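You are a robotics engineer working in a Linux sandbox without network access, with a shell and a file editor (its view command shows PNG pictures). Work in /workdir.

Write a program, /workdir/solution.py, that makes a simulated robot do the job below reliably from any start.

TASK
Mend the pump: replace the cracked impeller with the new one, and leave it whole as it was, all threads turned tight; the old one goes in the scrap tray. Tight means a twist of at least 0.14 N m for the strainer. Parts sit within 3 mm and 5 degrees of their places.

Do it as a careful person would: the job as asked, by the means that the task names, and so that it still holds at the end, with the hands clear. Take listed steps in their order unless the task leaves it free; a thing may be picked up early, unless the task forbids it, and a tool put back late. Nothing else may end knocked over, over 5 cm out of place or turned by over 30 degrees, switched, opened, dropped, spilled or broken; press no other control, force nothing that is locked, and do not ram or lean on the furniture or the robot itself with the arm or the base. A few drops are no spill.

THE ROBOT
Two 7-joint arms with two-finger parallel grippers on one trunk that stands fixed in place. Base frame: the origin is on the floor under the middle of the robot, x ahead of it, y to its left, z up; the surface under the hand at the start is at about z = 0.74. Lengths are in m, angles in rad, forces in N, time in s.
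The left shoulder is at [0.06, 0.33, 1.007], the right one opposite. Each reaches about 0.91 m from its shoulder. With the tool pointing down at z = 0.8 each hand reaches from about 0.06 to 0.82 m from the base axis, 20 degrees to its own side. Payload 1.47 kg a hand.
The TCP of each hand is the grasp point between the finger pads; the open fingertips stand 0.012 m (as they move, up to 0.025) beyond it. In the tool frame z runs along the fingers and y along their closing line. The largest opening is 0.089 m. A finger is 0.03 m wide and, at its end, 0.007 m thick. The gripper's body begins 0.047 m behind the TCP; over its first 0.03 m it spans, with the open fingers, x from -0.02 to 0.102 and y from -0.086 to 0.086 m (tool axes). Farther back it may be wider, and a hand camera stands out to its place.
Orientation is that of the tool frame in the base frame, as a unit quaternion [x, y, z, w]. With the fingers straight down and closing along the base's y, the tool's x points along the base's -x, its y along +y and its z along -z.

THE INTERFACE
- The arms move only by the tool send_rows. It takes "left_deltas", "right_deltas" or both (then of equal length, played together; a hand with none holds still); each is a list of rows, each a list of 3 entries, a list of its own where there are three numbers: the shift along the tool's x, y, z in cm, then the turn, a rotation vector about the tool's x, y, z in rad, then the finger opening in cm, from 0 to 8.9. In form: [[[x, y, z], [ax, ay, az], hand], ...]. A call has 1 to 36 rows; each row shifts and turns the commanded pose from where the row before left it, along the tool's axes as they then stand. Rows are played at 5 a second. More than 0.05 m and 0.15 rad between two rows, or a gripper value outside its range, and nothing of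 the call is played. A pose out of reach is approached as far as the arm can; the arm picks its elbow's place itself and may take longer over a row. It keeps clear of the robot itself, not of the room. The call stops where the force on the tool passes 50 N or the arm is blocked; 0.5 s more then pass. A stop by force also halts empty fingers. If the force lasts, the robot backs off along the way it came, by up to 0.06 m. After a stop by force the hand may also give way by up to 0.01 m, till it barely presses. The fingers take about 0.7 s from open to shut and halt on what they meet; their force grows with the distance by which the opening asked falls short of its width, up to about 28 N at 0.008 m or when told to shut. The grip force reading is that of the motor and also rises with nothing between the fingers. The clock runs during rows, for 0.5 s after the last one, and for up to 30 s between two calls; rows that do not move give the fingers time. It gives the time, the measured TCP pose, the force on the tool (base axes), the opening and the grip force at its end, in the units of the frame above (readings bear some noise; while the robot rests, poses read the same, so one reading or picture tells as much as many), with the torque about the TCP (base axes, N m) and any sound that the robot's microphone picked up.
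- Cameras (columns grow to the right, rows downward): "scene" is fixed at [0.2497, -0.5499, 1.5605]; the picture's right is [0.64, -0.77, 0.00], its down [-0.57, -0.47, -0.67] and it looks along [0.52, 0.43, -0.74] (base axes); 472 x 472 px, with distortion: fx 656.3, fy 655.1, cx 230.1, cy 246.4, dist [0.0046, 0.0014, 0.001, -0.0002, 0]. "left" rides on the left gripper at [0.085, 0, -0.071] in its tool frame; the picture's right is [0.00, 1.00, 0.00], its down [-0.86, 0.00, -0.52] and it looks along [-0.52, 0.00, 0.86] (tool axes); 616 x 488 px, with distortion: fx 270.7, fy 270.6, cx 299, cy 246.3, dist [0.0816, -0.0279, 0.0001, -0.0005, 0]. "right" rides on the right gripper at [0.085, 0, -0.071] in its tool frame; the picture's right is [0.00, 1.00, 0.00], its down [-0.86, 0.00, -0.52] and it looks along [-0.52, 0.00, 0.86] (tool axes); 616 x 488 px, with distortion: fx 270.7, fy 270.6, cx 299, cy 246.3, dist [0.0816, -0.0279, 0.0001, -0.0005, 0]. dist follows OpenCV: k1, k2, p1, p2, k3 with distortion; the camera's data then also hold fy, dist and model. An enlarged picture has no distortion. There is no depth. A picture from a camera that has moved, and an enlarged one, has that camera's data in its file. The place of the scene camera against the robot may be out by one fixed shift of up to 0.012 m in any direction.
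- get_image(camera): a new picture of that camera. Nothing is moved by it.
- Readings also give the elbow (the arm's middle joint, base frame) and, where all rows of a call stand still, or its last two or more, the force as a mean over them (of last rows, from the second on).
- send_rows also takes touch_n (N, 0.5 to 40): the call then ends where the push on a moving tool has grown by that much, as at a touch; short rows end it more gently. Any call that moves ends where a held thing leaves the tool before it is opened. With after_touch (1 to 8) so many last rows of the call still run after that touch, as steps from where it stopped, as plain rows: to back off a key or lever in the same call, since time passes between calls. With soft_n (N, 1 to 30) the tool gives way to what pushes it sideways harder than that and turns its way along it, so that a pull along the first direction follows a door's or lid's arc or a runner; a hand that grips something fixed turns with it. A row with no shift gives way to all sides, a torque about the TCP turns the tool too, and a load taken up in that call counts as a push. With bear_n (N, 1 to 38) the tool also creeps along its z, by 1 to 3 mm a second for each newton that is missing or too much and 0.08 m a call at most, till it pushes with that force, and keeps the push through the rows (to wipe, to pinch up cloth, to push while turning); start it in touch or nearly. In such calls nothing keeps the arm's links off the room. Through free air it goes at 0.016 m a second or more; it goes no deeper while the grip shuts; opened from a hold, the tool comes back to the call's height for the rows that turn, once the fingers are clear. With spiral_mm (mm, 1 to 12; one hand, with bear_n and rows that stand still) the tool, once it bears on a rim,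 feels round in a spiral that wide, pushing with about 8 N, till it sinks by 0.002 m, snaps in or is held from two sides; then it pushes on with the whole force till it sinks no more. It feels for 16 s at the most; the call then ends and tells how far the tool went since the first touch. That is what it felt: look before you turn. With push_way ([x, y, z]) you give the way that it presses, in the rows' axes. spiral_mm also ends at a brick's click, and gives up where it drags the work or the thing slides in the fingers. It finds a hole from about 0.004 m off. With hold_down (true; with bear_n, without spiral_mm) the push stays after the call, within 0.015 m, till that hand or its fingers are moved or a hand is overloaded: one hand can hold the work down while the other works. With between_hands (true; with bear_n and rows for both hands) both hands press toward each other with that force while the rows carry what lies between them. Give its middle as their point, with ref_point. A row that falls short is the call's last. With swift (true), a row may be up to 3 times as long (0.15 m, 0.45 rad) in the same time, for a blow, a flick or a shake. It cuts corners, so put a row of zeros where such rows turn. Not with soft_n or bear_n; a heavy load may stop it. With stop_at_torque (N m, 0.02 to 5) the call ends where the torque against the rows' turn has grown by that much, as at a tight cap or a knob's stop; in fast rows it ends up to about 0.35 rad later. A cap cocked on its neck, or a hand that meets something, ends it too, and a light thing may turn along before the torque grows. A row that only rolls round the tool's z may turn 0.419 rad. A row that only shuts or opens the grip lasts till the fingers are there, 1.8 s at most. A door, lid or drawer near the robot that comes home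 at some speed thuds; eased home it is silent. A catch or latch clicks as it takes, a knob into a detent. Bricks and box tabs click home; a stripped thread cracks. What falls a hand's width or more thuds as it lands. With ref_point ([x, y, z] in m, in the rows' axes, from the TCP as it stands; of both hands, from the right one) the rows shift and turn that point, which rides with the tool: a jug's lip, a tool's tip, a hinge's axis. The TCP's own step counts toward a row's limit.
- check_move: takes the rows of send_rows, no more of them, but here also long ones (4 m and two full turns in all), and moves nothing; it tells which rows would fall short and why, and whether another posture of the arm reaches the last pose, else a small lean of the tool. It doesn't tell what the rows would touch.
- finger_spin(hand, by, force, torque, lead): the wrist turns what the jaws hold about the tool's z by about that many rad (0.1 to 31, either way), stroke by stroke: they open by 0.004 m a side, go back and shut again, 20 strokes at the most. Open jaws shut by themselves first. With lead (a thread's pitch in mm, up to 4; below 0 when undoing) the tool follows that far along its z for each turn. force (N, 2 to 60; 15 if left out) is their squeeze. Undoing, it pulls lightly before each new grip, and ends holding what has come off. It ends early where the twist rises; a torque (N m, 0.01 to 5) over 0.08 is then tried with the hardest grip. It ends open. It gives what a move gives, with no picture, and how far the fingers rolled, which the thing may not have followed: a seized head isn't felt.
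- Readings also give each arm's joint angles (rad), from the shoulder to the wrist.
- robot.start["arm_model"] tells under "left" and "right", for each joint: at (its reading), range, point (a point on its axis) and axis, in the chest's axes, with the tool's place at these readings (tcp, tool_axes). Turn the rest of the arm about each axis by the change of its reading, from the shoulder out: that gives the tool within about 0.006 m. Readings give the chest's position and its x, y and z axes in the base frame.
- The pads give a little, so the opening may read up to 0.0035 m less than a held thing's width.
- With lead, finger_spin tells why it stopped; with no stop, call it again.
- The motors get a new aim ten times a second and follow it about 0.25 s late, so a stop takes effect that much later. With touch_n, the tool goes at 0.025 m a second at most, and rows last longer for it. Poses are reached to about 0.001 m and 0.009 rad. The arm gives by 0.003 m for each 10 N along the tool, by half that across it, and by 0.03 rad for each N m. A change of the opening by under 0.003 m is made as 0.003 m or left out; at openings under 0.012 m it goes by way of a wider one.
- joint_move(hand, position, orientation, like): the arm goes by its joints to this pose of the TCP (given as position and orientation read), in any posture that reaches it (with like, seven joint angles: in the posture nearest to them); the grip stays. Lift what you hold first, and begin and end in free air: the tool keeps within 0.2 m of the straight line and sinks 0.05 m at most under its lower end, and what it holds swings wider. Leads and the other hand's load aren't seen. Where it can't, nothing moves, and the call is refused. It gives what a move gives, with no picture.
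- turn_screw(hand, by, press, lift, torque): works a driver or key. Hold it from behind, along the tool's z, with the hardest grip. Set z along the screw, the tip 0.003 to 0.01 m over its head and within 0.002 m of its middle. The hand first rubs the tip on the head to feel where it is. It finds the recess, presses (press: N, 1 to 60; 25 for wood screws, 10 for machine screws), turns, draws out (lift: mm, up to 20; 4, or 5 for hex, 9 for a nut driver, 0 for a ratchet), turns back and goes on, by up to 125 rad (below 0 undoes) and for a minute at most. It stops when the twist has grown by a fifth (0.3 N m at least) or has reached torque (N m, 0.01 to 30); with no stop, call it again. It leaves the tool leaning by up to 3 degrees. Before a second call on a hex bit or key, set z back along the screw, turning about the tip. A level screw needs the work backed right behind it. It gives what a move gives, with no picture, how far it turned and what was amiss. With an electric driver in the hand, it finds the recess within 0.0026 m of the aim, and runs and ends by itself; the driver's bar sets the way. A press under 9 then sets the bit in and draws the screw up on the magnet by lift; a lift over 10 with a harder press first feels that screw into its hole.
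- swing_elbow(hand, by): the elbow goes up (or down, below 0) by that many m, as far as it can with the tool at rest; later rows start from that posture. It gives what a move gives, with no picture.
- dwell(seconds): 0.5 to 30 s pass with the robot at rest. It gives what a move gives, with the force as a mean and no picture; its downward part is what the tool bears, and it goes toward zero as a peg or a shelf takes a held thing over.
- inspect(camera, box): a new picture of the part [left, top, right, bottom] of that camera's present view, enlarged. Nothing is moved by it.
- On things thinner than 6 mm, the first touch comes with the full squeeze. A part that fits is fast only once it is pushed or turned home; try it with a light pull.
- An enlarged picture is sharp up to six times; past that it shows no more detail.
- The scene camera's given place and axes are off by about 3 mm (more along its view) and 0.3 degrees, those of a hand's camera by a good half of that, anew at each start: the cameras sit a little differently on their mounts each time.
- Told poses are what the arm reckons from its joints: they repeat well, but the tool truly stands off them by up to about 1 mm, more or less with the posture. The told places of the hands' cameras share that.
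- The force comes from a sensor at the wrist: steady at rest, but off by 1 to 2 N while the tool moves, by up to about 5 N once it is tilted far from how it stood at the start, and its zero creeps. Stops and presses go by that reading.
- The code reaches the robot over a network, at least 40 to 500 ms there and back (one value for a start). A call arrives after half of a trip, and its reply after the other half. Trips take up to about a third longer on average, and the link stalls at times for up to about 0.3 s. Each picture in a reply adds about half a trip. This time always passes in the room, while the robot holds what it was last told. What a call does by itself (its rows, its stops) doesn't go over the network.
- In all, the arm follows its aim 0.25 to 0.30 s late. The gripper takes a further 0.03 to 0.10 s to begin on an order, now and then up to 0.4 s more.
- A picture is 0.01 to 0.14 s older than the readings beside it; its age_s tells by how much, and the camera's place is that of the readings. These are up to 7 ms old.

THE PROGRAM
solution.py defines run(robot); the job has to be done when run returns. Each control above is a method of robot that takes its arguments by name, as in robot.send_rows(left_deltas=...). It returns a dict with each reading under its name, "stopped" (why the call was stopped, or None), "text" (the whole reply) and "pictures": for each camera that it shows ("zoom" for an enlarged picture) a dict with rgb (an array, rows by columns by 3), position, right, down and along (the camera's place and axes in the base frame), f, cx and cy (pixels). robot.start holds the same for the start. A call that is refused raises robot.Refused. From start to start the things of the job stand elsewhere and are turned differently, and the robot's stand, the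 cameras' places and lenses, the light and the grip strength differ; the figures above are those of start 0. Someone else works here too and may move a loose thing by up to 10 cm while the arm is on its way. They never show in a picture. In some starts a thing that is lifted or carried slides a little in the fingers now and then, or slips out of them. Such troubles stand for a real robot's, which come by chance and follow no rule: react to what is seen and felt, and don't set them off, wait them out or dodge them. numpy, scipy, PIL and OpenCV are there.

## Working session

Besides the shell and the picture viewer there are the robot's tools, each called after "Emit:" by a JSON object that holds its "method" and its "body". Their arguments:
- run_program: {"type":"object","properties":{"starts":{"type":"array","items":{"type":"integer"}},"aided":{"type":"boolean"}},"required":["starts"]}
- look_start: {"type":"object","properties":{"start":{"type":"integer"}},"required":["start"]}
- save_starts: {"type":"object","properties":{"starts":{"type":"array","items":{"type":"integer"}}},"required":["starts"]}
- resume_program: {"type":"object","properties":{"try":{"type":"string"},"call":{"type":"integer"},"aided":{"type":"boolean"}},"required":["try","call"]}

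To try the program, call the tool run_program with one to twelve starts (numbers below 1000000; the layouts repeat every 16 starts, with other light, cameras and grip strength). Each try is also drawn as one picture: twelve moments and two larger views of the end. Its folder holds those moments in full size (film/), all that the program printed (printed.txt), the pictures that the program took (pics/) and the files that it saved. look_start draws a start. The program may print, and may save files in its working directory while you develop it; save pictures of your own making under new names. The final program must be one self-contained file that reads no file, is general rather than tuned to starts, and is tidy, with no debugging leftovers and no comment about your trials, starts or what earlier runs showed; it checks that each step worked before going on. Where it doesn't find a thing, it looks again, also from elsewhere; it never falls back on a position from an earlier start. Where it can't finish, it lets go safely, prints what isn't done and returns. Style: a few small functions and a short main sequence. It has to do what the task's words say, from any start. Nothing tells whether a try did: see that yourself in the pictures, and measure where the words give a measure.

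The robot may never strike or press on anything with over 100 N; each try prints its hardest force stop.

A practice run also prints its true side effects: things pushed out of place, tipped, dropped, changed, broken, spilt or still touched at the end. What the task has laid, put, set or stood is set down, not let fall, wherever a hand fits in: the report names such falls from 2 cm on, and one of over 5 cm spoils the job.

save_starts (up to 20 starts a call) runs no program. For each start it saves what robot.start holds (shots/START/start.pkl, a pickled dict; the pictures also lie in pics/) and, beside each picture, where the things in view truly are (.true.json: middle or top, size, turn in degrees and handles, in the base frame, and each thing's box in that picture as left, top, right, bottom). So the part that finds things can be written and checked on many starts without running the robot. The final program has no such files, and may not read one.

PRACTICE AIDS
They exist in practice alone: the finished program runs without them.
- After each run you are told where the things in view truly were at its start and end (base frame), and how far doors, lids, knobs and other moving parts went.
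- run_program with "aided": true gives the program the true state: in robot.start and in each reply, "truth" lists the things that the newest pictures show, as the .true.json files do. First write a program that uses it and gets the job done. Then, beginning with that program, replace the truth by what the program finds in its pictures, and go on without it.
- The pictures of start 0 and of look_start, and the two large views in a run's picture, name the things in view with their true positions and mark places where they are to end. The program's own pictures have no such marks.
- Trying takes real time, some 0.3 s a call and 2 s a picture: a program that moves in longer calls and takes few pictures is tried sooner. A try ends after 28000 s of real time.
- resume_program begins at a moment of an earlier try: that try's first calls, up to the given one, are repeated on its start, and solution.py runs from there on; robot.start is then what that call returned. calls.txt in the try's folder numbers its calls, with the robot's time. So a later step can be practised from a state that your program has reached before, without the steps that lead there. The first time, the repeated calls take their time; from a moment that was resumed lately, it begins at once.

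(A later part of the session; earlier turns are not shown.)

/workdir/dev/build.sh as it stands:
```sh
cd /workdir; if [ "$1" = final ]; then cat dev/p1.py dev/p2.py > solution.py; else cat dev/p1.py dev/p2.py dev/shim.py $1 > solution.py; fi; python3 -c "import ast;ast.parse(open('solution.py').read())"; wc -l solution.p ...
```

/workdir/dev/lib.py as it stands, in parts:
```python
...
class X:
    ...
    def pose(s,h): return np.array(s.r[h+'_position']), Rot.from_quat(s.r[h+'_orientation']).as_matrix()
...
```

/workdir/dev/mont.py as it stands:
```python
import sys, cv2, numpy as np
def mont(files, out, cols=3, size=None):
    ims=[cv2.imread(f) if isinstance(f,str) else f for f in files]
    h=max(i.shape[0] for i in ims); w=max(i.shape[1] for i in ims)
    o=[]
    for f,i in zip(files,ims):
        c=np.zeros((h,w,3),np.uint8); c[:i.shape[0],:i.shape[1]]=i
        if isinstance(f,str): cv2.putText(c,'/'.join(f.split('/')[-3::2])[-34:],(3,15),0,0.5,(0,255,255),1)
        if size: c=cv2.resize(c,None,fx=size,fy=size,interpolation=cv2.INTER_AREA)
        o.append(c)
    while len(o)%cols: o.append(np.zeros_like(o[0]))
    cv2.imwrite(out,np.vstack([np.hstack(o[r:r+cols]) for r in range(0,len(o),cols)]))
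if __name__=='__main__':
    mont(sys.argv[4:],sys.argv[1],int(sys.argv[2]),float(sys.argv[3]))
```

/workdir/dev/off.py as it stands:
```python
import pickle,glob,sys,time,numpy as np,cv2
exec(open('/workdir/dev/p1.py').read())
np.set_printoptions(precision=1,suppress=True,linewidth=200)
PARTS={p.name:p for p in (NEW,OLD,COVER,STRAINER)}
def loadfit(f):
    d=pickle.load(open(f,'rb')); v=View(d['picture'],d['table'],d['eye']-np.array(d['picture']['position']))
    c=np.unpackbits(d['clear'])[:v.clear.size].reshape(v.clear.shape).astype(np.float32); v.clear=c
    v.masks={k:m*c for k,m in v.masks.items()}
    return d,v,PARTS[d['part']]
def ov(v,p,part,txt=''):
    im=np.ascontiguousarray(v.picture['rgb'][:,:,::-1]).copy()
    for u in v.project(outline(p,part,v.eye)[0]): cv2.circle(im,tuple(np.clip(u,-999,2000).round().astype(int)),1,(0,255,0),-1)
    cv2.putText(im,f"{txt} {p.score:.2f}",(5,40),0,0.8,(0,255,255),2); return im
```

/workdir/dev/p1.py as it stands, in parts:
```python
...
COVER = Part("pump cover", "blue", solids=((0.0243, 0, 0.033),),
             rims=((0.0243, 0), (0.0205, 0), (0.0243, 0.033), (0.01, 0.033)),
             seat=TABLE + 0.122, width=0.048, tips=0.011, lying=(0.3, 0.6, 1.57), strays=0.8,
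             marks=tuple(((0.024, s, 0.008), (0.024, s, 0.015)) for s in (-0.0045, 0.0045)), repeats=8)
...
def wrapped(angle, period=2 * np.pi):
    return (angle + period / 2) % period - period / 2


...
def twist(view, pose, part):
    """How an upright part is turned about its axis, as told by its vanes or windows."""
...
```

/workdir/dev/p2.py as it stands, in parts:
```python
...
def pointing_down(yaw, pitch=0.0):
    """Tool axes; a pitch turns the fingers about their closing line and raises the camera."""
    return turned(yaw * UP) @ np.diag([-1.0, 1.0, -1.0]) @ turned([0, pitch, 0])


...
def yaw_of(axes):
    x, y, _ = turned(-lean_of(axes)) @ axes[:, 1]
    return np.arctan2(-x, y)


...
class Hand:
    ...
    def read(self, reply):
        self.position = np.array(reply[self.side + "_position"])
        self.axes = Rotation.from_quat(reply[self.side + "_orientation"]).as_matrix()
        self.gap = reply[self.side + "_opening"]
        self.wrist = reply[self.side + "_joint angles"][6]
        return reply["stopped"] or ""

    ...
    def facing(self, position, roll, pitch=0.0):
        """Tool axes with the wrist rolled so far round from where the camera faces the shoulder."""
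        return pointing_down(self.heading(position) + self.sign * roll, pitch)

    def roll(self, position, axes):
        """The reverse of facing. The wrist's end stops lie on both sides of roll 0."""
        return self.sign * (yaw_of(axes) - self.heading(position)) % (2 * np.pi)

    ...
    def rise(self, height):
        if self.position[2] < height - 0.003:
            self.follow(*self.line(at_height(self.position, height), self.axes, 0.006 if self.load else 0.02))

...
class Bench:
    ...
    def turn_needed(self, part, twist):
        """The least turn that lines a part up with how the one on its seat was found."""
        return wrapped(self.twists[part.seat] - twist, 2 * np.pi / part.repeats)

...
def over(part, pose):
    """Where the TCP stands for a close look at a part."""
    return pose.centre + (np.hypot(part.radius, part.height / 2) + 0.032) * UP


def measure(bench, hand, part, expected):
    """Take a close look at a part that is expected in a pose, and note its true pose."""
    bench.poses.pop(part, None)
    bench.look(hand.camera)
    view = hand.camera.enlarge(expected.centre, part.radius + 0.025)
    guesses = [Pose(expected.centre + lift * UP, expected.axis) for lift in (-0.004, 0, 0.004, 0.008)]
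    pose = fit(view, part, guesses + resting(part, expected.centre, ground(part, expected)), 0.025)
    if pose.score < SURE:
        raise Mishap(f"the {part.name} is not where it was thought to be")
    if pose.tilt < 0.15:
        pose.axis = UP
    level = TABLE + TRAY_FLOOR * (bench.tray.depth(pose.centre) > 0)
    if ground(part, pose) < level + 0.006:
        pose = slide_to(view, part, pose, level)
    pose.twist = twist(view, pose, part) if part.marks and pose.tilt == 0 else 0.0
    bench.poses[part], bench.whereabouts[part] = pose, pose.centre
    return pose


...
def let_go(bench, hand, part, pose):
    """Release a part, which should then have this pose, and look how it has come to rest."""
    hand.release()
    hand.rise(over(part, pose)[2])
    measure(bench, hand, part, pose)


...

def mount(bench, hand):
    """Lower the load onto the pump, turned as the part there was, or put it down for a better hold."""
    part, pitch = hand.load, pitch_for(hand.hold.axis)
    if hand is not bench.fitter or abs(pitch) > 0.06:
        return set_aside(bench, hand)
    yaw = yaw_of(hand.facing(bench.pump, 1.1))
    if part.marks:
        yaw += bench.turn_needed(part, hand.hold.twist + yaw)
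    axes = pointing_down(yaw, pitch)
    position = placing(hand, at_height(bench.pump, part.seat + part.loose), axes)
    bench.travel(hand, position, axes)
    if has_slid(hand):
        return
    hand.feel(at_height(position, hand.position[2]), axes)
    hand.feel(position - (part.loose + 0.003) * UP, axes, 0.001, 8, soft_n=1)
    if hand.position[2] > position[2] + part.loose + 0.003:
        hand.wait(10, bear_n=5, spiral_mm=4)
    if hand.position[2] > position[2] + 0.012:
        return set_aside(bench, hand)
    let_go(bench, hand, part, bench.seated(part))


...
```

Emit:
{"method": "run_program", "body": {"starts": [1000,1001,1002,1003,1004,1005,1006,1007,1008,1009,1010,1011], "aided": false}}

```text
start 1000: the program ran to its end; ended at 538 s after 155 calls; force stops 0; side effects: none; picture: runs/024_start1000/film.png
truly, at the start (base frame, m): new impeller middle [0.714, -0.151, 0.751], turned -175.0 degrees; pump cover middle [0.62, -0.09, 0.878], turned -90.0 degrees; strainer middle [0.62, -0.09, 0.883], turned -90.0 degrees; scrap tray top [0.666, 0.08, 0.744], turned -86.0 degrees; call insert middle [0.315, 0.07, 0.771], turned -86.0 degrees
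truly, at the end (base frame, m): pump cover middle [0.62, -0.09, 0.878], turned -135.0 degrees; strainer middle [0.62, -0.09, 0.883], turned -90.0 degrees; cracked impeller middle [0.669, 0.079, 0.755], turned -73.0 degrees; scrap tray top [0.666, 0.08, 0.744], turned -86.0 degrees; scrap tray middle [0.666, 0.08, 0.751], turned -86.0 degrees; leaflet middle [0.905, -0.069, 0.873], turned -90.0 degrees; call insert middle [0.315, 0.07, 0.771], turned -86.0 degrees
The pump is mended.

start 1001: the program ran to its end; ended at 496 s after 153 calls; force stops 0; side effects: none; picture: runs/024_start1001/film.png
truly, at the start (base frame, m): new impeller middle [0.522, -0.332, 0.751], turned -113.0 degrees; pump cover middle [0.62, -0.04, 0.878], turned -90.0 degrees; strainer middle [0.62, -0.04, 0.883], turned -90.0 degrees; scrap tray top [0.589, 0.203, 0.744], turned -89.0 degrees; call insert middle [0.315, 0.12, 0.771], turned -86.0 degrees; mouthpiece middle [0.6, -0.44, 0.754], turned -90.0 degrees
truly, at the end (base frame, m): pump cover middle [0.619, -0.04, 0.878], turned -90.0 degrees; strainer middle [0.62, -0.04, 0.883], turned -99.0 degrees; cracked impeller middle [0.585, 0.199, 0.755], turned -72.0 degrees; scrap tray top [0.589, 0.203, 0.744], turned -89.0 degrees; leaflet middle [0.84, 0.076, 0.873], turned -88.0 degrees; scrap tray middle [0.589, 0.203, 0.751], turned -89.0 degrees; call insert middle [0.315, 0.12, 0.771], turned -86.0 degrees
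The pump is mended.

start 1002: the program ran to its end; ended at 695 s after 190 calls; force stops 0; side effects: none; picture: runs/024_start1002/film.png
truly, at the start (base frame, m): new impeller middle [0.604, -0.221, 0.751], turned 23.0 degrees; pump cover middle [0.62, -0.09, 0.878], turned -90.0 degrees; strainer middle [0.62, -0.09, 0.883], turned -90.0 degrees; scrap tray top [0.678, 0.12, 0.744], turned -90.0 degrees; call insert middle [0.315, 0.07, 0.771], turned -86.0 degrees
truly, at the end (base frame, m): pump cover middle [0.62, -0.09, 0.878], turned -134.0 degrees; strainer middle [0.62, -0.09, 0.883], turned -7.0 degrees; cracked impeller middle [0.677, 0.118, 0.755], turned -53.0 degrees; scrap tray top [0.678, 0.12, 0.744], turned -90.0 degrees; scrap tray middle [0.678, 0.12, 0.751], turned -90.0 degrees; leaflet middle [0.923, -0.053, 0.873], turned -103.0 degrees; call insert middle [0.315, 0.07, 0.771], turned -86.0 degrees
the pump cover is not where it was thought to be; trying again
The pump is mended.

start 1003: the program ran to its end; ended at 564 s after 173 calls; force stops 0; side effects: none; picture: runs/024_start1003/film.png
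truly, at the start (base frame, m): new impeller middle [0.599, -0.298, 0.751], turned 99.0 degrees; pump cover middle [0.67, -0.04, 0.878], turned -90.0 degrees; strainer middle [0.67, -0.04, 0.883], turned -90.0 degrees; scrap tray top [0.618, 0.16, 0.744], turned -59.0 degrees; call insert middle [0.365, 0.12, 0.771], turned -86.0 degrees; scrap tray middle [0.618, 0.16, 0.751], turned -59.0 degrees
truly, at the end (base frame, m): pump cover middle [0.671, -0.04, 0.878], turned -134.0 degrees; strainer middle [0.67, -0.04, 0.883], turned -94.0 degrees; cracked impeller middle [0.618, 0.162, 0.755], turned -63.0 degrees; scrap tray top [0.618, 0.16, 0.744], turned -59.0 degrees; leaflet middle [0.915, -0.114, 0.873], turned -91.0 degrees; scrap tray middle [0.618, 0.16, 0.751], turned -59.0 degrees; call insert middle [0.365, 0.12, 0.771], turned -86.0 degrees
the strainer is not where it was thought to be; trying again
The pump is mended.

start 1004: the program ran to its end; ended at 610 s after 173 calls; force stops 0; side effects: none; picture: runs/024_start1004/film.png
truly, at the start (base frame, m): new impeller middle [0.676, -0.199, 0.751], turned -12.0 degrees; pump cover middle [0.67, 0.01, 0.878], turned -90.0 degrees; strainer middle [0.67, 0.01, 0.883], turned -90.0 degrees; scrap tray top [0.625, 0.195, 0.744], turned -72.0 degrees; call insert middle [0.365, 0.17, 0.771], turned -86.0 degrees; scrap tray middle [0.625, 0.195, 0.751], turned -72.0 degrees
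truly, at the end (base frame, m): pump cover middle [0.67, 0.009, 0.878], turned -90.0 degrees; strainer middle [0.67, 0.01, 0.883], turned -60.0 degrees; cracked impeller middle [0.618, 0.205, 0.755], turned -110.0 degrees; scrap tray top [0.625, 0.195, 0.744], turned -72.0 degrees; leaflet middle [0.899, 0.133, 0.873], turned -88.0 degrees; scrap tray middle [0.625, 0.195, 0.751], turned -72.0 degrees; call insert middle [0.365, 0.17, 0.771], turned -86.0 degrees
The pump is mended.

start 1005: the program ran to its end; ended at 601 s after 189 calls; force stops 0; side effects: none; picture: runs/024_start1005/film.png
truly, at the start (base frame, m): new impeller middle [0.528, 0.005, 0.751], turned 106.0 degrees; pump cover middle [0.67, 0.01, 0.878], turned -90.0 degrees; strainer middle [0.67, 0.01, 0.883], turned -90.0 degrees; scrap tray top [0.692, 0.235, 0.744], turned -115.0 degrees; call insert middle [0.365, 0.17, 0.771], turned -86.0 degrees
truly, at the end (base frame, m): pump cover middle [0.67, 0.01, 0.878], turned -89.0 degrees; strainer middle [0.67, 0.01, 0.883], turned 6.0 degrees; cracked impeller middle [0.683, 0.222, 0.755], turned -44.0 degrees; scrap tray top [0.692, 0.235, 0.744], turned -115.0 degrees; leaflet middle [0.933, 0.121, 0.873], turned -81.0 degrees; scrap tray middle [0.692, 0.235, 0.751], turned -115.0 degrees; call insert middle [0.365, 0.17, 0.771], turned -86.0 degrees
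the strainer slipped out of the fingers; trying again
the new impeller is not where it was thought to be; trying again
The pump is mended.

start 1006: the program ran to its end; ended at 641 s after 176 calls; force stops 0; side effects: none; picture: runs/024_start1006/film.png
truly, at the start (base frame, m): new impeller middle [0.708, -0.219, 0.751], turned 90.0 degrees; pump cover middle [0.62, -0.09, 0.878], turned -90.0 degrees; strainer middle [0.62, -0.09, 0.883], turned -90.0 degrees; scrap tray top [0.627, 0.149, 0.744], turned -90.0 degrees; call insert middle [0.315, 0.07, 0.771], turned -86.0 degrees; scrap tray middle [0.627, 0.149, 0.751], turned -90.0 degrees
truly, at the end (base frame, m): pump cover middle [0.619, -0.09, 0.878], turned -90.0 degrees; strainer middle [0.62, -0.09, 0.883], turned -39.0 degrees; cracked impeller middle [0.627, 0.147, 0.755], turned -61.0 degrees; scrap tray top [0.627, 0.149, 0.744], turned -90.0 degrees; leaflet middle [0.903, -0.147, 0.873], turned -86.0 degrees; scrap tray middle [0.627, 0.149, 0.751], turned -90.0 degrees; call insert middle [0.315, 0.07, 0.771], turned -86.0 degrees
the new impeller slipped out of the fingers; trying again
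The pump is mended.

start 1007: the program ran to its end; ended at 599 s after 155 calls; force stops 0; side effects: none; picture: runs/024_start1007/film.png
truly, at the start (base frame, m): new impeller middle [0.634, -0.062, 0.751], turned -49.0 degrees; pump cover middle [0.67, 0.06, 0.878], turned -90.0 degrees; strainer middle [0.67, 0.06, 0.883], turned -90.0 degrees; scrap tray top [0.606, 0.289, 0.744], turned -66.0 degrees; call insert middle [0.365, 0.22, 0.771], turned -86.0 degrees; scrap tray middle [0.606, 0.289, 0.751], turned -66.0 degrees
truly, at the end (base frame, m): pump cover middle [0.671, 0.06, 0.878], turned -90.0 degrees; strainer middle [0.67, 0.06, 0.883], turned -161.0 degrees; cracked impeller middle [0.601, 0.292, 0.755], turned -94.0 degrees; scrap tray top [0.606, 0.289, 0.744], turned -66.0 degrees; leaflet middle [0.914, 0.043, 0.873], turned -98.0 degrees; scrap tray middle [0.606, 0.289, 0.751], turned -66.0 degrees; call insert middle [0.365, 0.22, 0.771], turned -86.0 degrees
The pump is mended.

start 1008: the program ran to its end; ended at 516 s after 154 calls; force stops 0; side effects: none; picture: runs/024_start1008/film.png
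truly, at the start (base frame, m): new impeller middle [0.631, -0.296, 0.751], turned -70.0 degrees; pump cover middle [0.67, -0.14, 0.878], turned -90.0 degrees; strainer middle [0.67, -0.14, 0.883], turned -90.0 degrees; scrap tray top [0.608, 0.043, 0.744], turned -125.0 degrees; call insert middle [0.365, 0.02, 0.771], turned -86.0 degrees
truly, at the end (base frame, m): pump cover middle [0.67, -0.141, 0.878], turned -91.0 degrees; strainer middle [0.67, -0.14, 0.883], turned -57.0 degrees; cracked impeller middle [0.608, 0.041, 0.755], turned -70.0 degrees; scrap tray top [0.608, 0.043, 0.744], turned -125.0 degrees; leaflet middle [0.832, -0.237, 0.873], turned -95.0 degrees; scrap tray middle [0.608, 0.043, 0.751], turned -125.0 degrees; call insert middle [0.365, 0.02, 0.771], turned -86.0 degrees
The pump is mended.

start 1009: the program ran to its end; ended at 576 s after 172 calls; force stops 0; side effects: none; picture: runs/024_start1009/film.png
truly, at the start (base frame, m): new impeller middle [0.43, -0.098, 0.751], turned -15.0 degrees; pump cover middle [0.62, -0.04, 0.878], turned -90.0 degrees; strainer middle [0.62, -0.04, 0.883], turned -90.0 degrees; scrap tray top [0.642, 0.169, 0.744], turned -109.0 degrees; call insert middle [0.315, 0.12, 0.771], turned -86.0 degrees; scrap tray middle [0.642, 0.169, 0.751], turned -109.0 degrees
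truly, at the end (base frame, m): pump cover middle [0.621, -0.039, 0.878], turned -134.0 degrees; strainer middle [0.62, -0.04, 0.883], turned -104.0 degrees; cracked impeller middle [0.642, 0.167, 0.755], turned -60.0 degrees; scrap tray top [0.642, 0.169, 0.744], turned -109.0 degrees; scrap tray middle [0.642, 0.169, 0.751], turned -109.0 degrees; leaflet middle [0.929, -0.112, 0.873], turned -80.0 degrees; call insert middle [0.315, 0.12, 0.771], turned -86.0 degrees
The pump is mended.

start 1010: the program ran to its end; ended at 500 s after 153 calls; force stops 0; side effects: none; picture: runs/024_start1010/film.png
truly, at the start (base frame, m): new impeller middle [0.546, -0.161, 0.751], turned -167.0 degrees; pump cover middle [0.67, -0.04, 0.878], turned -90.0 degrees; strainer middle [0.67, -0.04, 0.883], turned -90.0 degrees; scrap tray top [0.601, 0.125, 0.744], turned -101.0 degrees; call insert middle [0.365, 0.12, 0.771], turned -86.0 degrees; scrap tray middle [0.601, 0.125, 0.751], turned -101.0 degrees
truly, at the end (base frame, m): pump cover middle [0.67, -0.04, 0.878], turned -91.0 degrees; strainer middle [0.67, -0.04, 0.883], turned -110.0 degrees; cracked impeller middle [0.596, 0.125, 0.755], turned -75.0 degrees; scrap tray top [0.601, 0.125, 0.744], turned -101.0 degrees; leaflet middle [0.875, -0.136, 0.873], turned -79.0 degrees; scrap tray middle [0.601, 0.125, 0.751], turned -101.0 degrees; call insert middle [0.365, 0.12, 0.771], turned -86.0 degrees
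The pump is mended.

start 1011: the program ran to its end; ended at 606 s after 189 calls; force stops 0; side effects: none; picture: runs/024_start1011/film.png
truly, at the start (base frame, m): new impeller middle [0.624, -0.273, 0.751], turned 6.0 degrees; pump cover middle [0.62, -0.04, 0.878], turned -90.0 degrees; strainer middle [0.62, -0.04, 0.883], turned -90.0 degrees; scrap tray top [0.695, 0.165, 0.744], turned -76.0 degrees; call insert middle [0.315, 0.12, 0.771], turned -86.0 degrees; mouthpiece middle [0.6, -0.44, 0.754], turned -90.0 degrees; call barrel middle [0.57, -0.52, 0.776], turned -90.0 degrees
truly, at the end (base frame, m): pump cover middle [0.62, -0.04, 0.878], turned -92.0 degrees; strainer middle [0.62, -0.04, 0.883], turned -91.0 degrees; cracked impeller middle [0.695, 0.161, 0.755], turned -76.0 degrees; scrap tray top [0.695, 0.165, 0.744], turned -76.0 degrees; scrap tray middle [0.695, 0.165, 0.751], turned -76.0 degrees; leaflet middle [0.905, 0.065, 0.873], turned -81.0 degrees; call insert middle [0.315, 0.12, 0.771], turned -86.0 degrees
the strainer is not where it was thought to be; trying again
The pump is mended.
```

View /workdir/runs/024_start1005/film.png

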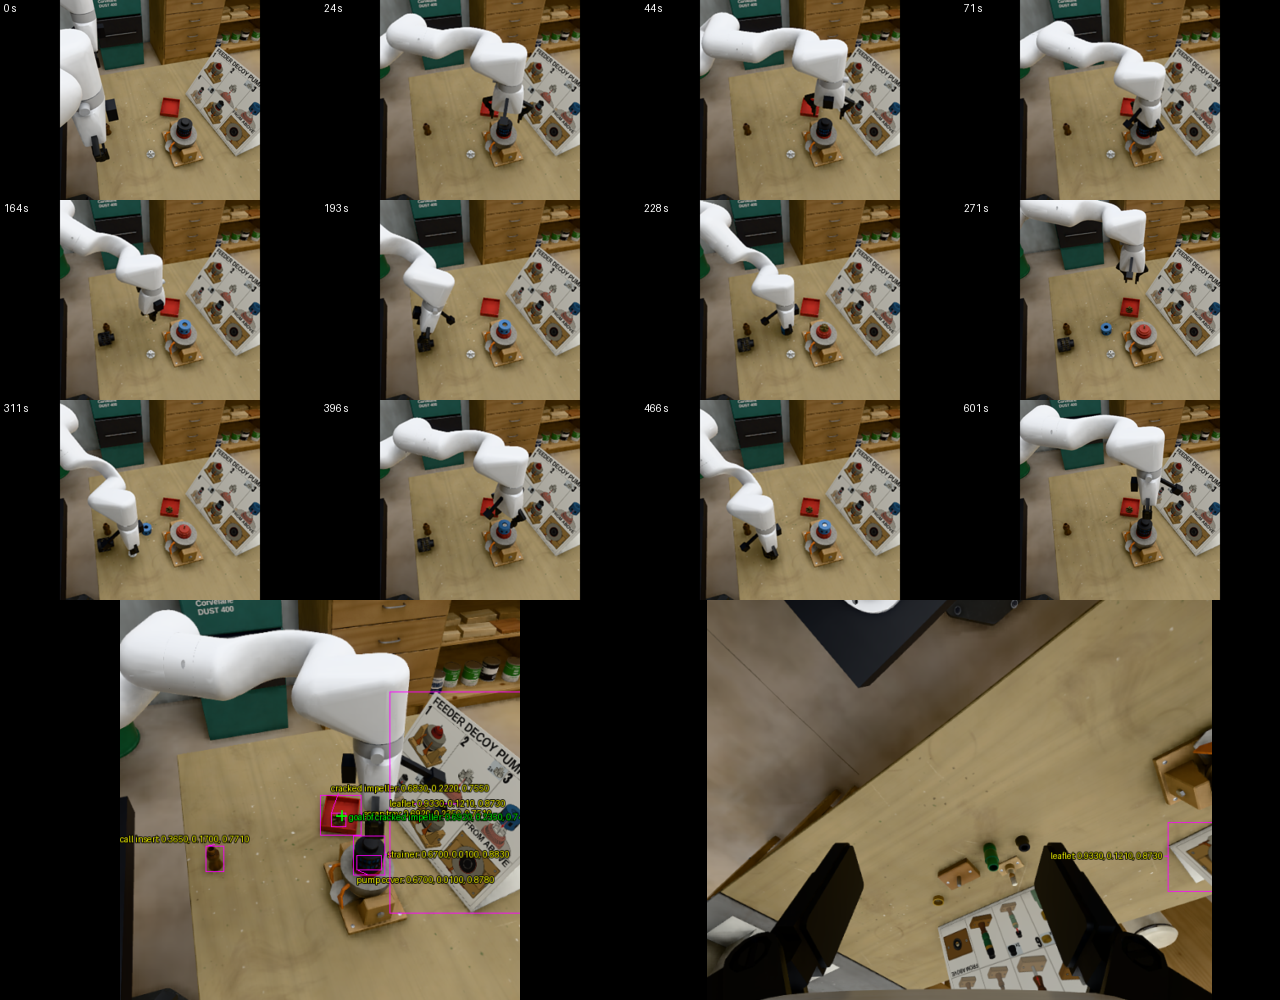

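```bash
cd /workdir && cp solution.py dev/solution_run024.py && cp dev/p1.py dev/p1_v4.py && cp dev/p2.py dev/p2_v4.py && ls runs/024_start1005 runs/024_start1005/film && tail -12 runs/024_start1005/calls.txt | cut -c1-200; ls runs/024_start1005/pics | tail -5
```

```text
runs/024_start1005:
calls.txt
film
film.png
pics
printed.txt
solution.py

runs/024_start1005/film:
00_0s.png
01_24s.png
02_44s.png
03_71s.png
04_164s.png
05_193s.png
06_228s.png
07_271s.png
08_311s.png
09_396s.png
10_466s.png
11_601s.png
178 495.7 s get_image
179 495.9 s inspect
180 501.9 s send_rows
181 506.2 s send_rows
182 510.0 s send_rows
183 571.6 s finger_spin
184 591.6 s finger_spin
185 592.6 s send_rows
186 594.2 s send_rows
187 594.3 s get_image
188 594.5 s inspect
189 600.6 s send_rows
207_zoom.png
216_left.json
216_left.png
217_zoom.json
217_zoom.png
```

```bash
cd /workdir && python3 - <<'EOF'
s=open('dev/p2.py').read()
def rep(a,b):
    global s
    assert s.count(a)==1,(a,s.count(a))
    s=s.replace(a,b)
rep('''    pose.twist = twist(view, pose, part) if part.marks and pose.tilt == 0 else 0.0
''','''    if part.marks and pose.tilt == 0:
        pose.twist = expected.twist + wrapped(twist(view, pose, part) - expected.twist, 2 * np.pi / part.repeats)
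''')
rep('''    hand.rise(over(part, pose)[2])
    measure(bench, hand, part, pose)
''','''    hand.rise(over(part, pose)[2])
    measure(bench, hand, part, replace(pose, twist=hand.hold.twist + yaw_of(hand.axes)))
''')
rep('''def mount(bench, hand):
    """Lower the load onto the pump, turned as the part there was, or put it down for a better hold."""
''','''def mounting_yaw(bench, hand):
    """The tool's yaw that turns the load like the part found on its seat; the cover just as it was, if it can."""
    part, easy = hand.load, yaw_of(hand.facing(bench.pump, 1.1))
    if not part.marks:
        return easy
    exact = bench.twists[part.seat] - hand.hold.twist
    if part is COVER and abs(hand.roll(bench.pump, pointing_down(exact)) - np.pi) < np.pi - 0.25:
        return exact
    return easy + bench.turn_needed(part, hand.hold.twist + easy)


def mount(bench, hand):
    """Lower the load onto the pump, or put it down for a better hold."""
''')
rep('''    yaw = yaw_of(hand.facing(bench.pump, 1.1))
    if part.marks:
        yaw += bench.turn_needed(part, hand.hold.twist + yaw)
    axes = pointing_down(yaw, pitch)
''','''    axes = pointing_down(mounting_yaw(bench, hand), pitch)
''')
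open('dev/p2.py','w').write(s)
EOF
grep -n "twist" dev/p2.py; cat dev/shim.py | head -80
```

```text
169:        self.hold = Pose(centre * (1, 0, 1), pointing_down(0, pitch).T @ UP, twist=pose.twist - yaw_of(self.axes))
246:        self.twists = {}        # seat: how the part on it was turned at first
275:    def turn_needed(self, part, twist):
277:        return wrapped(self.twists[part.seat] - twist, 2 * np.pi / part.repeats)
400:        pose.twist = expected.twist + wrapped(twist(view, pose, part) - expected.twist, 2 * np.pi / part.repeats)
495:    hand.note_hold(replace(pose, twist=hand.hold.twist + yaw_of(hand.axes)), hand.axes)
558:        bench.twists.setdefault(part.seat, pose.twist)
589:    measure(bench, hand, part, replace(pose, twist=hand.hold.twist + yaw_of(hand.axes)))
629:    exact = bench.twists[part.seat] - hand.hold.twist
632:    return easy + bench.turn_needed(part, hand.hold.twist + easy)
709:        return is_seated(bench, part) and abs(bench.turn_needed(part, bench.poses[part].twist)) < 0.07


# ======== development shim ========
import pickle, sys, traceback, json
np.set_printoptions(precision=4, suppress=True, linewidth=200)
_log = open('log.txt', 'w')
_truth = {}
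def _w(*a): print(*a, file=_log, flush=True)
_print = print
def print(*a, **k):
    _print(*a, **k)
    if 'file' not in k: _print('PRINT', *a, file=_log, flush=True)
class _Spy:
    def __init__(s, r): s._r = r; s.start = r.start; s.Refused = r.Refused; s.n = 0; s.t=0
    def __getattr__(s, name):
        def f(**k):
            r = getattr(s._r, name)(**k); s.n += 1; s.t=r.get('time',s.t)
            st = [x.name for x in traceback.extract_stack()[:-1]]; st = '>'.join([x for x in st[len(st)-st[::-1].index('run'):] if x not in ('send','follow','<lambda>','<genexpr>','bring','travel','_dropping','set_opening','wait','is_seated')])
            if name in ('send_rows', 'finger_spin', 'joint_move'):
                h = k.get('hand') or ('left' if 'left_deltas' in k else 'right')
                R = Rotation.from_quat(r[h+'_orientation']).as_matrix()
                ex = {a: b for a, b in r.items() if a not in ('text','truth','pictures','time','stopped') and not a.startswith(('left_','right_','chest','stopped')) and 'joints allow' not in a}
                _w(f"#{s.n} t={r['time']:.0f} {st} {h[0]} p={np.array(r[h+'_position'])} yaw={np.degrees(yaw_of(R)):.0f} tilt={np.degrees(np.arccos(min(1,-R[2,2]))):.1f} F={np.array(r[h+'_wrist_force'])} op={r[h+'_opening']} gf={r[h+'_gripper_force']} q={np.round(r[h+'_joint angles'],1)}", ('STOP '+r['stopped'][:110]) if r['stopped'] else '', ex or '')
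            if 'pictures' in r and r['pictures']: _state['n']=s.n
            for t in r.get('truth', []):
                if t['name']=='leaflet': continue
                if 'centre' in t:
                    o = _truth.get(t['name']); _truth[t['name']] = t
                    if o is None or o['centre'] != t['centre'] or o['tilt'] != t['tilt'] or o['yaw'] != t['yaw']:
                        _w(f"    truth #{s.n} {t['name']} {t['centre']} yaw={t['yaw']} tilt={t['tilt']} z={t['foot_top_z']}")
            return r
        return f
_state={'n':0,'k':0}
_fit = fit
def fit(view, part, guesses, spread, *a, **k):
    p = _fit(view, part, guesses, spread, *a, **k); t = _truth.get(part.name); _state['k']+=1
    _w(f"    fit{_state['k']} #{_state['n']} {part.name} {p.centre} axis={p.axis.round(2)} score={p.score:.2f}", f"err={(p.centre-t['centre'])*1e3} tilt={t['tilt']}" if t else '')
    im = np.ascontiguousarray(view.picture['rgb'][:, :, ::-1]).copy()
    for u in view.project(outline(p, part, view.eye)[0]): cv2.circle(im, tuple(np.clip(u,-999,2000).round().astype(int)), 1, (0, 255, 0), -1)
    cv2.putText(im, f"#{_state['n']} {part.name} {p.score:.2f}", (5, 40), 0, 0.8, (0, 255, 255), 2)
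    cv2.imwrite(f"fit{_state['k']:02d}.jpg", im)
    pickle.dump(dict(picture={a:b for a,b in view.picture.items()}, table=view.table_rgb, eye=view.eye, clear=np.packbits(view.clear>0), part=part.name, guesses=[(g.centre,g.axis) for g in guesses], spread=spread, truth=t, found=(p.centre,p.axis,p.score)), open(f"fit{_state['k']:02d}.pkl", 'wb'))
    return p
_run = run
def run(robot):
    try: _run(_Spy(robot))
    except Exception: _w(traceback.format_exc()); raise
```

```bash
cd /workdir && sh dev/build.sh final && awk 'length>120' solution.py | wc -l
```

```text
1085 solution.py
0
```

Emit:
{"method": "run_program", "body": {"starts": [1000,1002,1003,1009], "aided": true}}

```text
start 1000: the program ran to its end; ended at 492 s after 156 calls; force stops 0; side effects: none; picture: runs/025_start1000/film.png
truly, at the start (base frame, m): new impeller middle [0.714, -0.151, 0.751], turned -175.0 degrees; pump cover middle [0.62, -0.09, 0.878], turned -90.0 degrees; strainer middle [0.62, -0.09, 0.883], turned -90.0 degrees; scrap tray top [0.666, 0.08, 0.744], turned -86.0 degrees; call insert middle [0.315, 0.07, 0.771], turned -86.0 degrees
truly, at the end (base frame, m): pump cover middle [0.62, -0.09, 0.878], turned -90.0 degrees; strainer middle [0.62, -0.09, 0.883], turned -90.0 degrees; cracked impeller middle [0.669, 0.078, 0.755], turned -77.0 degrees; scrap tray top [0.666, 0.08, 0.744], turned -86.0 degrees; scrap tray middle [0.666, 0.08, 0.751], turned -86.0 degrees; leaflet middle [0.905, -0.069, 0.873], turned -90.0 degrees; call insert middle [0.315, 0.07, 0.771], turned -86.0 degrees
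The pump is mended.

start 1002: the program ran to its end; ended at 758 s after 243 calls; force stops 0; side effects: none; picture: runs/025_start1002/film.png
truly, at the start (base frame, m): new impeller middle [0.604, -0.221, 0.751], turned 23.0 degrees; pump cover middle [0.62, -0.09, 0.878], turned -90.0 degrees; strainer middle [0.62, -0.09, 0.883], turned -90.0 degrees; scrap tray top [0.678, 0.12, 0.744], turned -90.0 degrees; call insert middle [0.315, 0.07, 0.771], turned -86.0 degrees
truly, at the end (base frame, m): new impeller middle [0.62, -0.09, 0.879], turned -91.0 degrees; pump cover middle [0.621, -0.09, 0.878], turned -91.0 degrees; strainer middle [0.761, -0.446, 0.769], turned 138.0 degrees; cracked impeller middle [0.681, 0.113, 0.755], turned -54.0 degrees; scrap tray top [0.678, 0.12, 0.744], turned -90.0 degrees; call insert middle [0.315, 0.07, 0.771], turned -86.0 degrees
the cracked impeller slipped out of the fingers; trying again
the cracked impeller is not where it was thought to be; trying again
the strainer slipped out of the fingers; trying again
Stopped, as the strainer was not found. Not done: screw the strainer on.

start 1003: the program ran to its end; ended at 471 s after 154 calls; force stops 0; side effects: none; picture: runs/025_start1003/film.png
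truly, at the start (base frame, m): new impeller middle [0.599, -0.298, 0.751], turned 99.0 degrees; pump cover middle [0.67, -0.04, 0.878], turned -90.0 degrees; strainer middle [0.67, -0.04, 0.883], turned -90.0 degrees; scrap tray top [0.618, 0.16, 0.744], turned -59.0 degrees; call insert middle [0.365, 0.12, 0.771], turned -86.0 degrees; scrap tray middle [0.618, 0.16, 0.751], turned -59.0 degrees
truly, at the end (base frame, m): pump cover middle [0.671, -0.04, 0.878], turned -89.0 degrees; strainer middle [0.67, -0.04, 0.883], turned -173.0 degrees; cracked impeller middle [0.616, 0.161, 0.755], turned -60.0 degrees; scrap tray top [0.618, 0.16, 0.744], turned -59.0 degrees; leaflet middle [0.915, -0.114, 0.873], turned -91.0 degrees; scrap tray middle [0.618, 0.16, 0.751], turned -59.0 degrees; call insert middle [0.365, 0.12, 0.771], turned -86.0 degrees
The pump is mended.

start 1009: the program ran to its end; ended at 529 s after 174 calls; force stops 0; side effects: none; picture: runs/025_start1009/film.png
truly, at the start (base frame, m): new impeller middle [0.43, -0.098, 0.751], turned -15.0 degrees; pump cover middle [0.62, -0.04, 0.878], turned -90.0 degrees; strainer middle [0.62, -0.04, 0.883], turned -90.0 degrees; scrap tray top [0.642, 0.169, 0.744], turned -109.0 degrees; call insert middle [0.315, 0.12, 0.771], turned -86.0 degrees; scrap tray middle [0.642, 0.169, 0.751], turned -109.0 degrees
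truly, at the end (base frame, m): pump cover middle [0.62, -0.04, 0.878], turned -89.0 degrees; strainer middle [0.62, -0.04, 0.883], turned 139.0 degrees; cracked impeller middle [0.642, 0.168, 0.755], turned -35.0 degrees; scrap tray top [0.642, 0.169, 0.744], turned -109.0 degrees; scrap tray middle [0.642, 0.169, 0.751], turned -109.0 degrees; leaflet middle [0.929, -0.112, 0.873], turned -80.0 degrees; call insert middle [0.315, 0.12, 0.771], turned -86.0 degrees
The pump is mended.
```

View /workdir/runs/025_start1002/film.png

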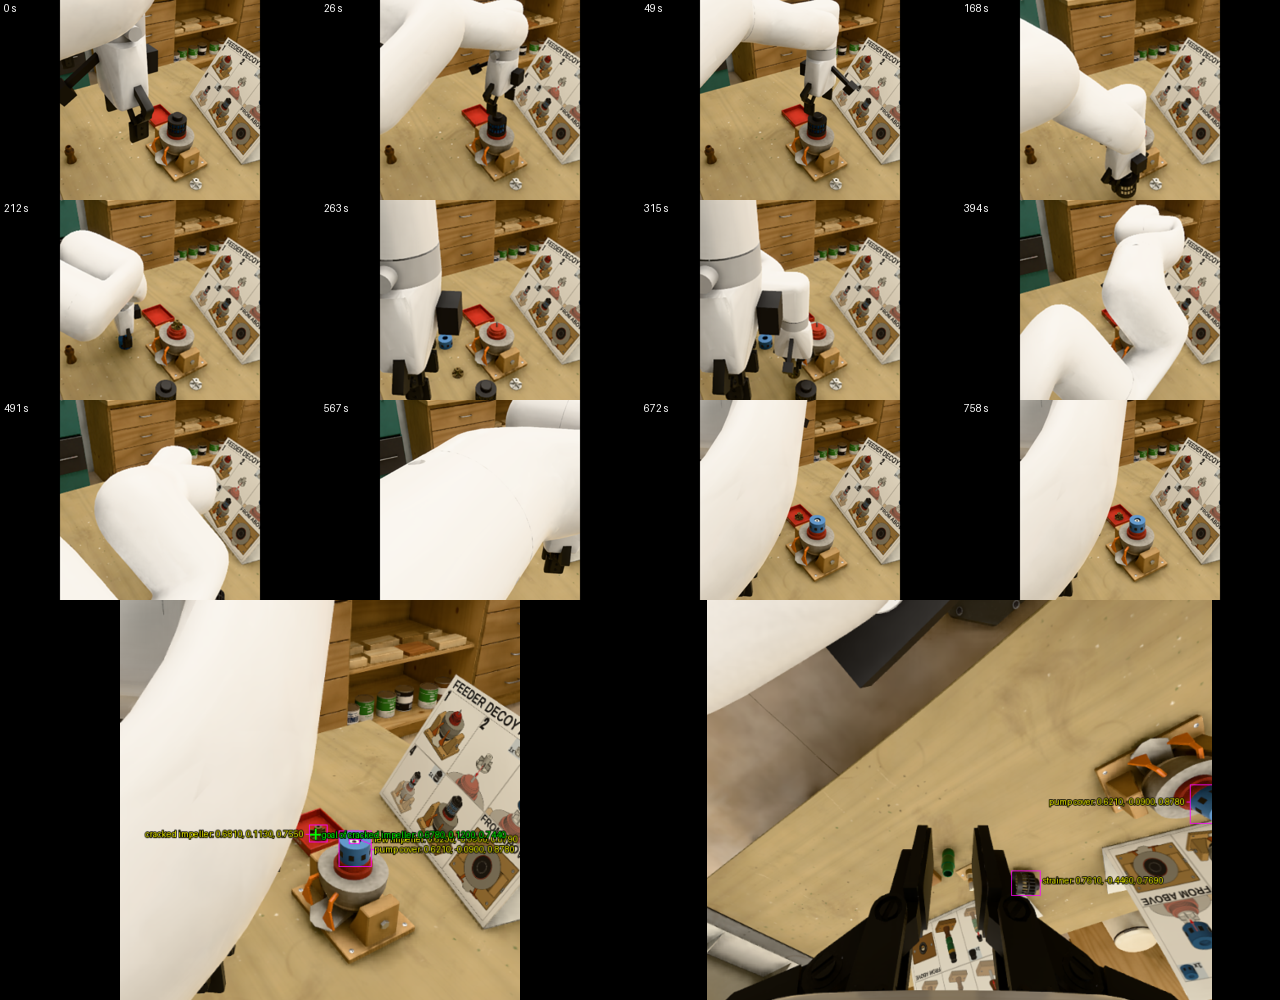

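```bash
cd /workdir && tail -95 runs/025_start1002/calls.txt | cut -c1-60 | paste - - - | column -t | head -40; ls runs/025_start1002/pics | grep png | tail -70 | tr '\n' ' '
```

```text
176_right.png 177_zoom.png 183_right.png 184_zoom.png 186_right.png 187_zoom.png 191_right.png 192_zoom.png 196_right.png 197_zoom.png 202_left.png 203_right.png 204_scene.png 205_zoom.png 206_zoom.png 209_left.png 210_right.png 211_scene.png 212_zoom.png 213_zoom.png 215_left.png 216_right.png 217_scene.png 218_zoom.png 219_zoom.png 220_zoom.png 221_zoom.png 224_left.png 225_right.png 226_scene.png 227_zoom.png 228_zoom.png 230_left.png 231_right.png 232_scene.png 233_zoom.png 234_zoom.png 235_zoom.png 236_zoom.png 237_zoom.png 238_zoom.png 240_zoom.png 243_left.png 244_right.png 245_scene.png 246_zoom.png 247_zoom.png 248_zoom.png 249_zoom.png 251_left.png 252_right.png 253_scene.png 254_zoom.png 255_zoom.png 256_zoom.png 258_left.png 259_right.png 260_scene.png 261_zoom.png 262_zoom.png 264_left.png 265_right.png 266_scene.png 267_zoom.png 268_zoom.png 269_zoom.png 270_zoom.png 271_zoom.png 272_zoom.png 273_zoom.png bash: column: command not found
```

```bash
cd /workdir && P=runs/025_start1002/pics && python3 dev/mont.py /tmp/m1.png 3 0.8 $P/203_right.png $P/210_right.png $P/216_right.png $P/225_right.png $P/231_right.png $P/244_right.png && python3 dev/mont.py /tmp/m2.png 6 0.35 $(ls $P/2[0-7]*_zoom.png | head -30)
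```

```text
(no output)
```

View /tmp/m1.png

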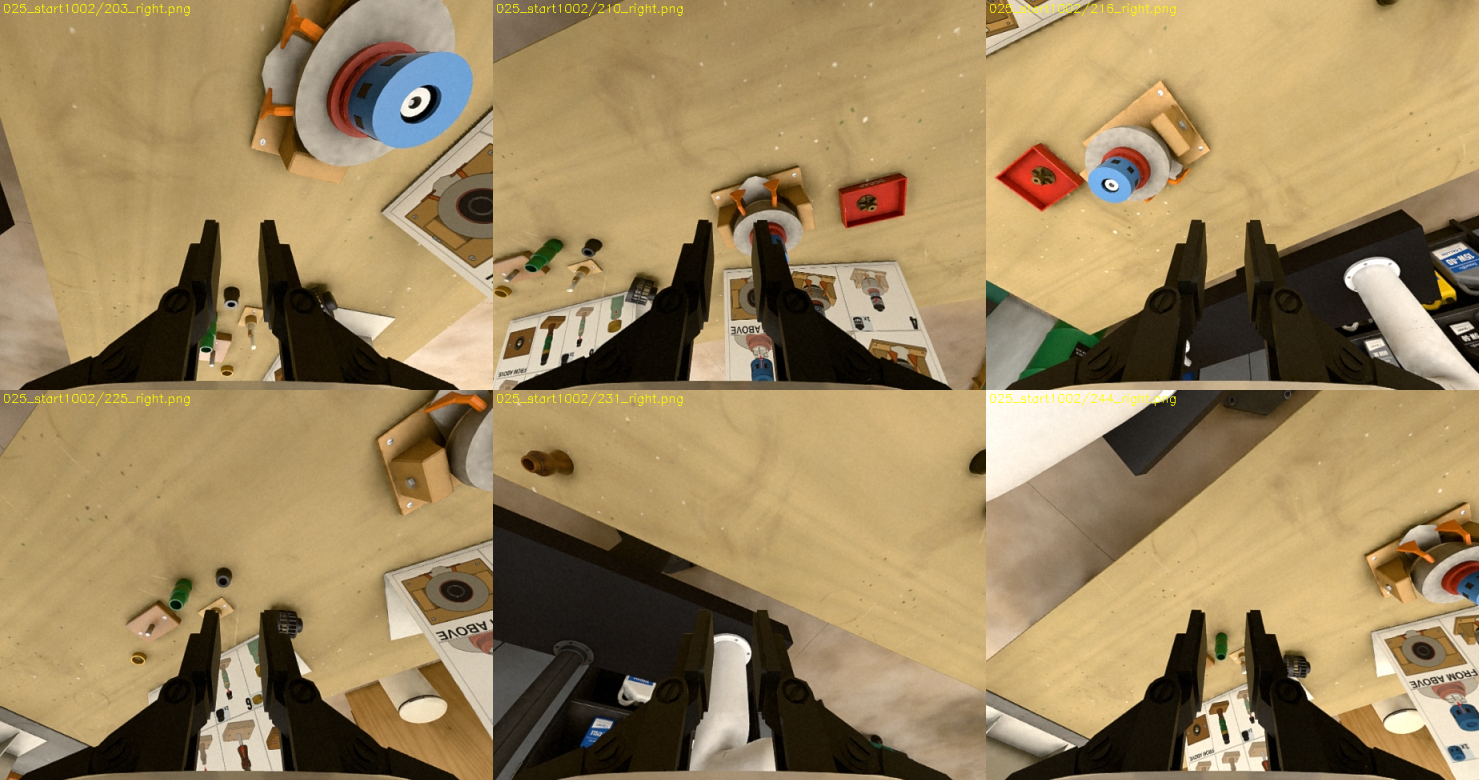

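View /tmp/m2.png

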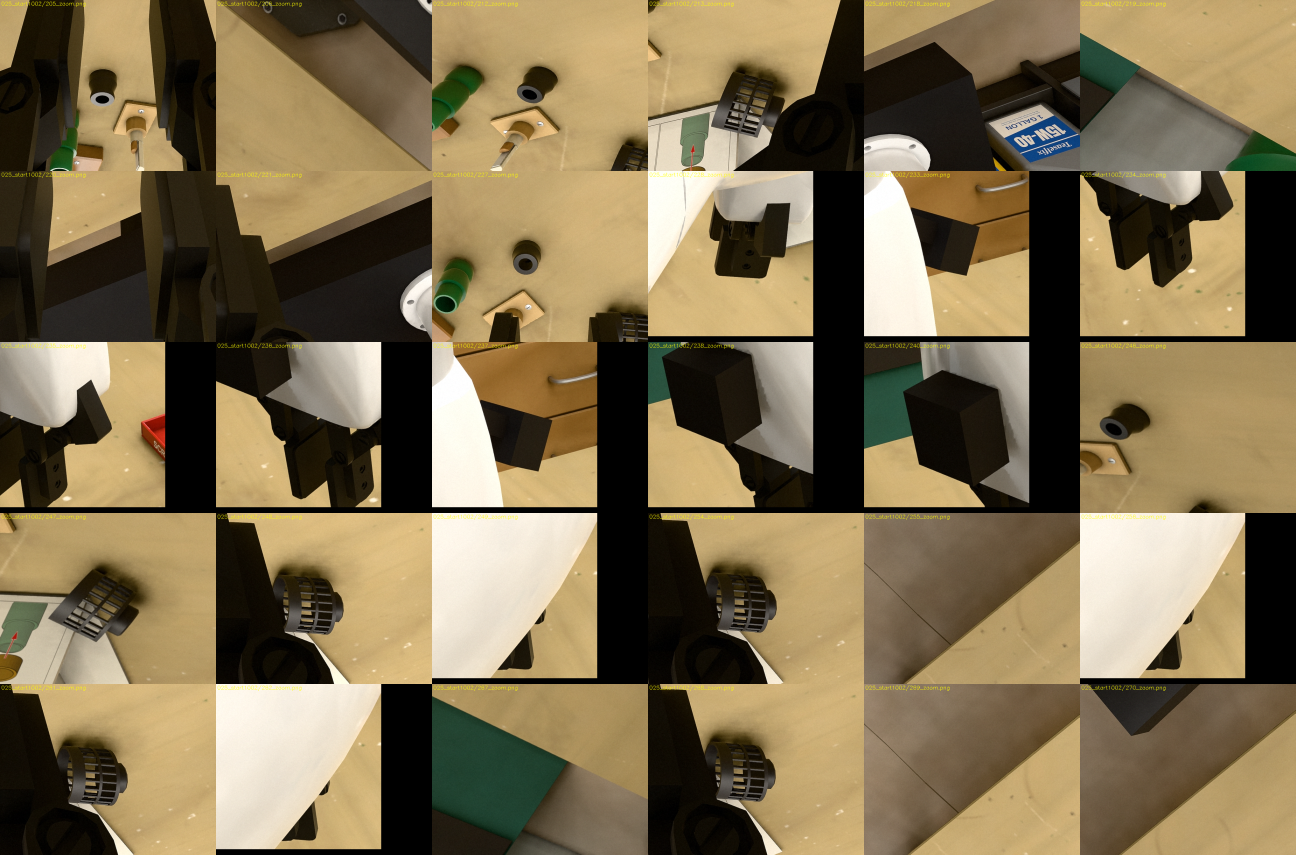

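```bash
cd /workdir && cat dev/t8.py; cat runs/025_start1002/pics/247_zoom.json; cat runs/025_start1002/pics/243_left.json | head -40
```

```text
exec(open('/workdir/dev/off.py').read())
ims=[]
for f in sys.argv[1:]:
    d,v,part=loadfit('runs/'+f+'.pkl'); gs=[Pose(*g) for g in d['guesses']]
    k=38 if len(gs)<60 else 74; g=gs[-k]; gs=gs[:-k]+resting(part,g.centre,ground(part,g))
    p=fit(v,part,gs,0.025); ims.append(cv2.resize(ov(v,p,part,f[9:]),(492,390)))
while len(ims)%3: ims.append(ims[0]*0)
cv2.imwrite('dev/m.png',np.vstack([np.hstack(ims[i:i+3]) for i in range(0,len(ims),3)]))
{"position": [0.3563, -0.0944, 1.1308], "right": [-0.0633, 0.998, 0.0016], "down": [0.8567, 0.0535, 0.513], "along": [0.512, 0.0337, -0.8584], "f": 1330.0, "cx": 1282.8, "cy": -110.7, "age_s": 0.046}{"position": [0.3563, -0.0945, 1.1309], "right": [-0.0631, 0.998, 0.0016], "down": [0.8567, 0.0533, 0.513], "along": [0.5119, 0.0337, -0.8584], "f": 270.7, "cx": 299.0, "cy": 246.3, "fy": 270.6, "dist": [0.0816, -0.0279, 0.0001, -0.0005, 0], "model": "radial", "age_s": 0.025}
```

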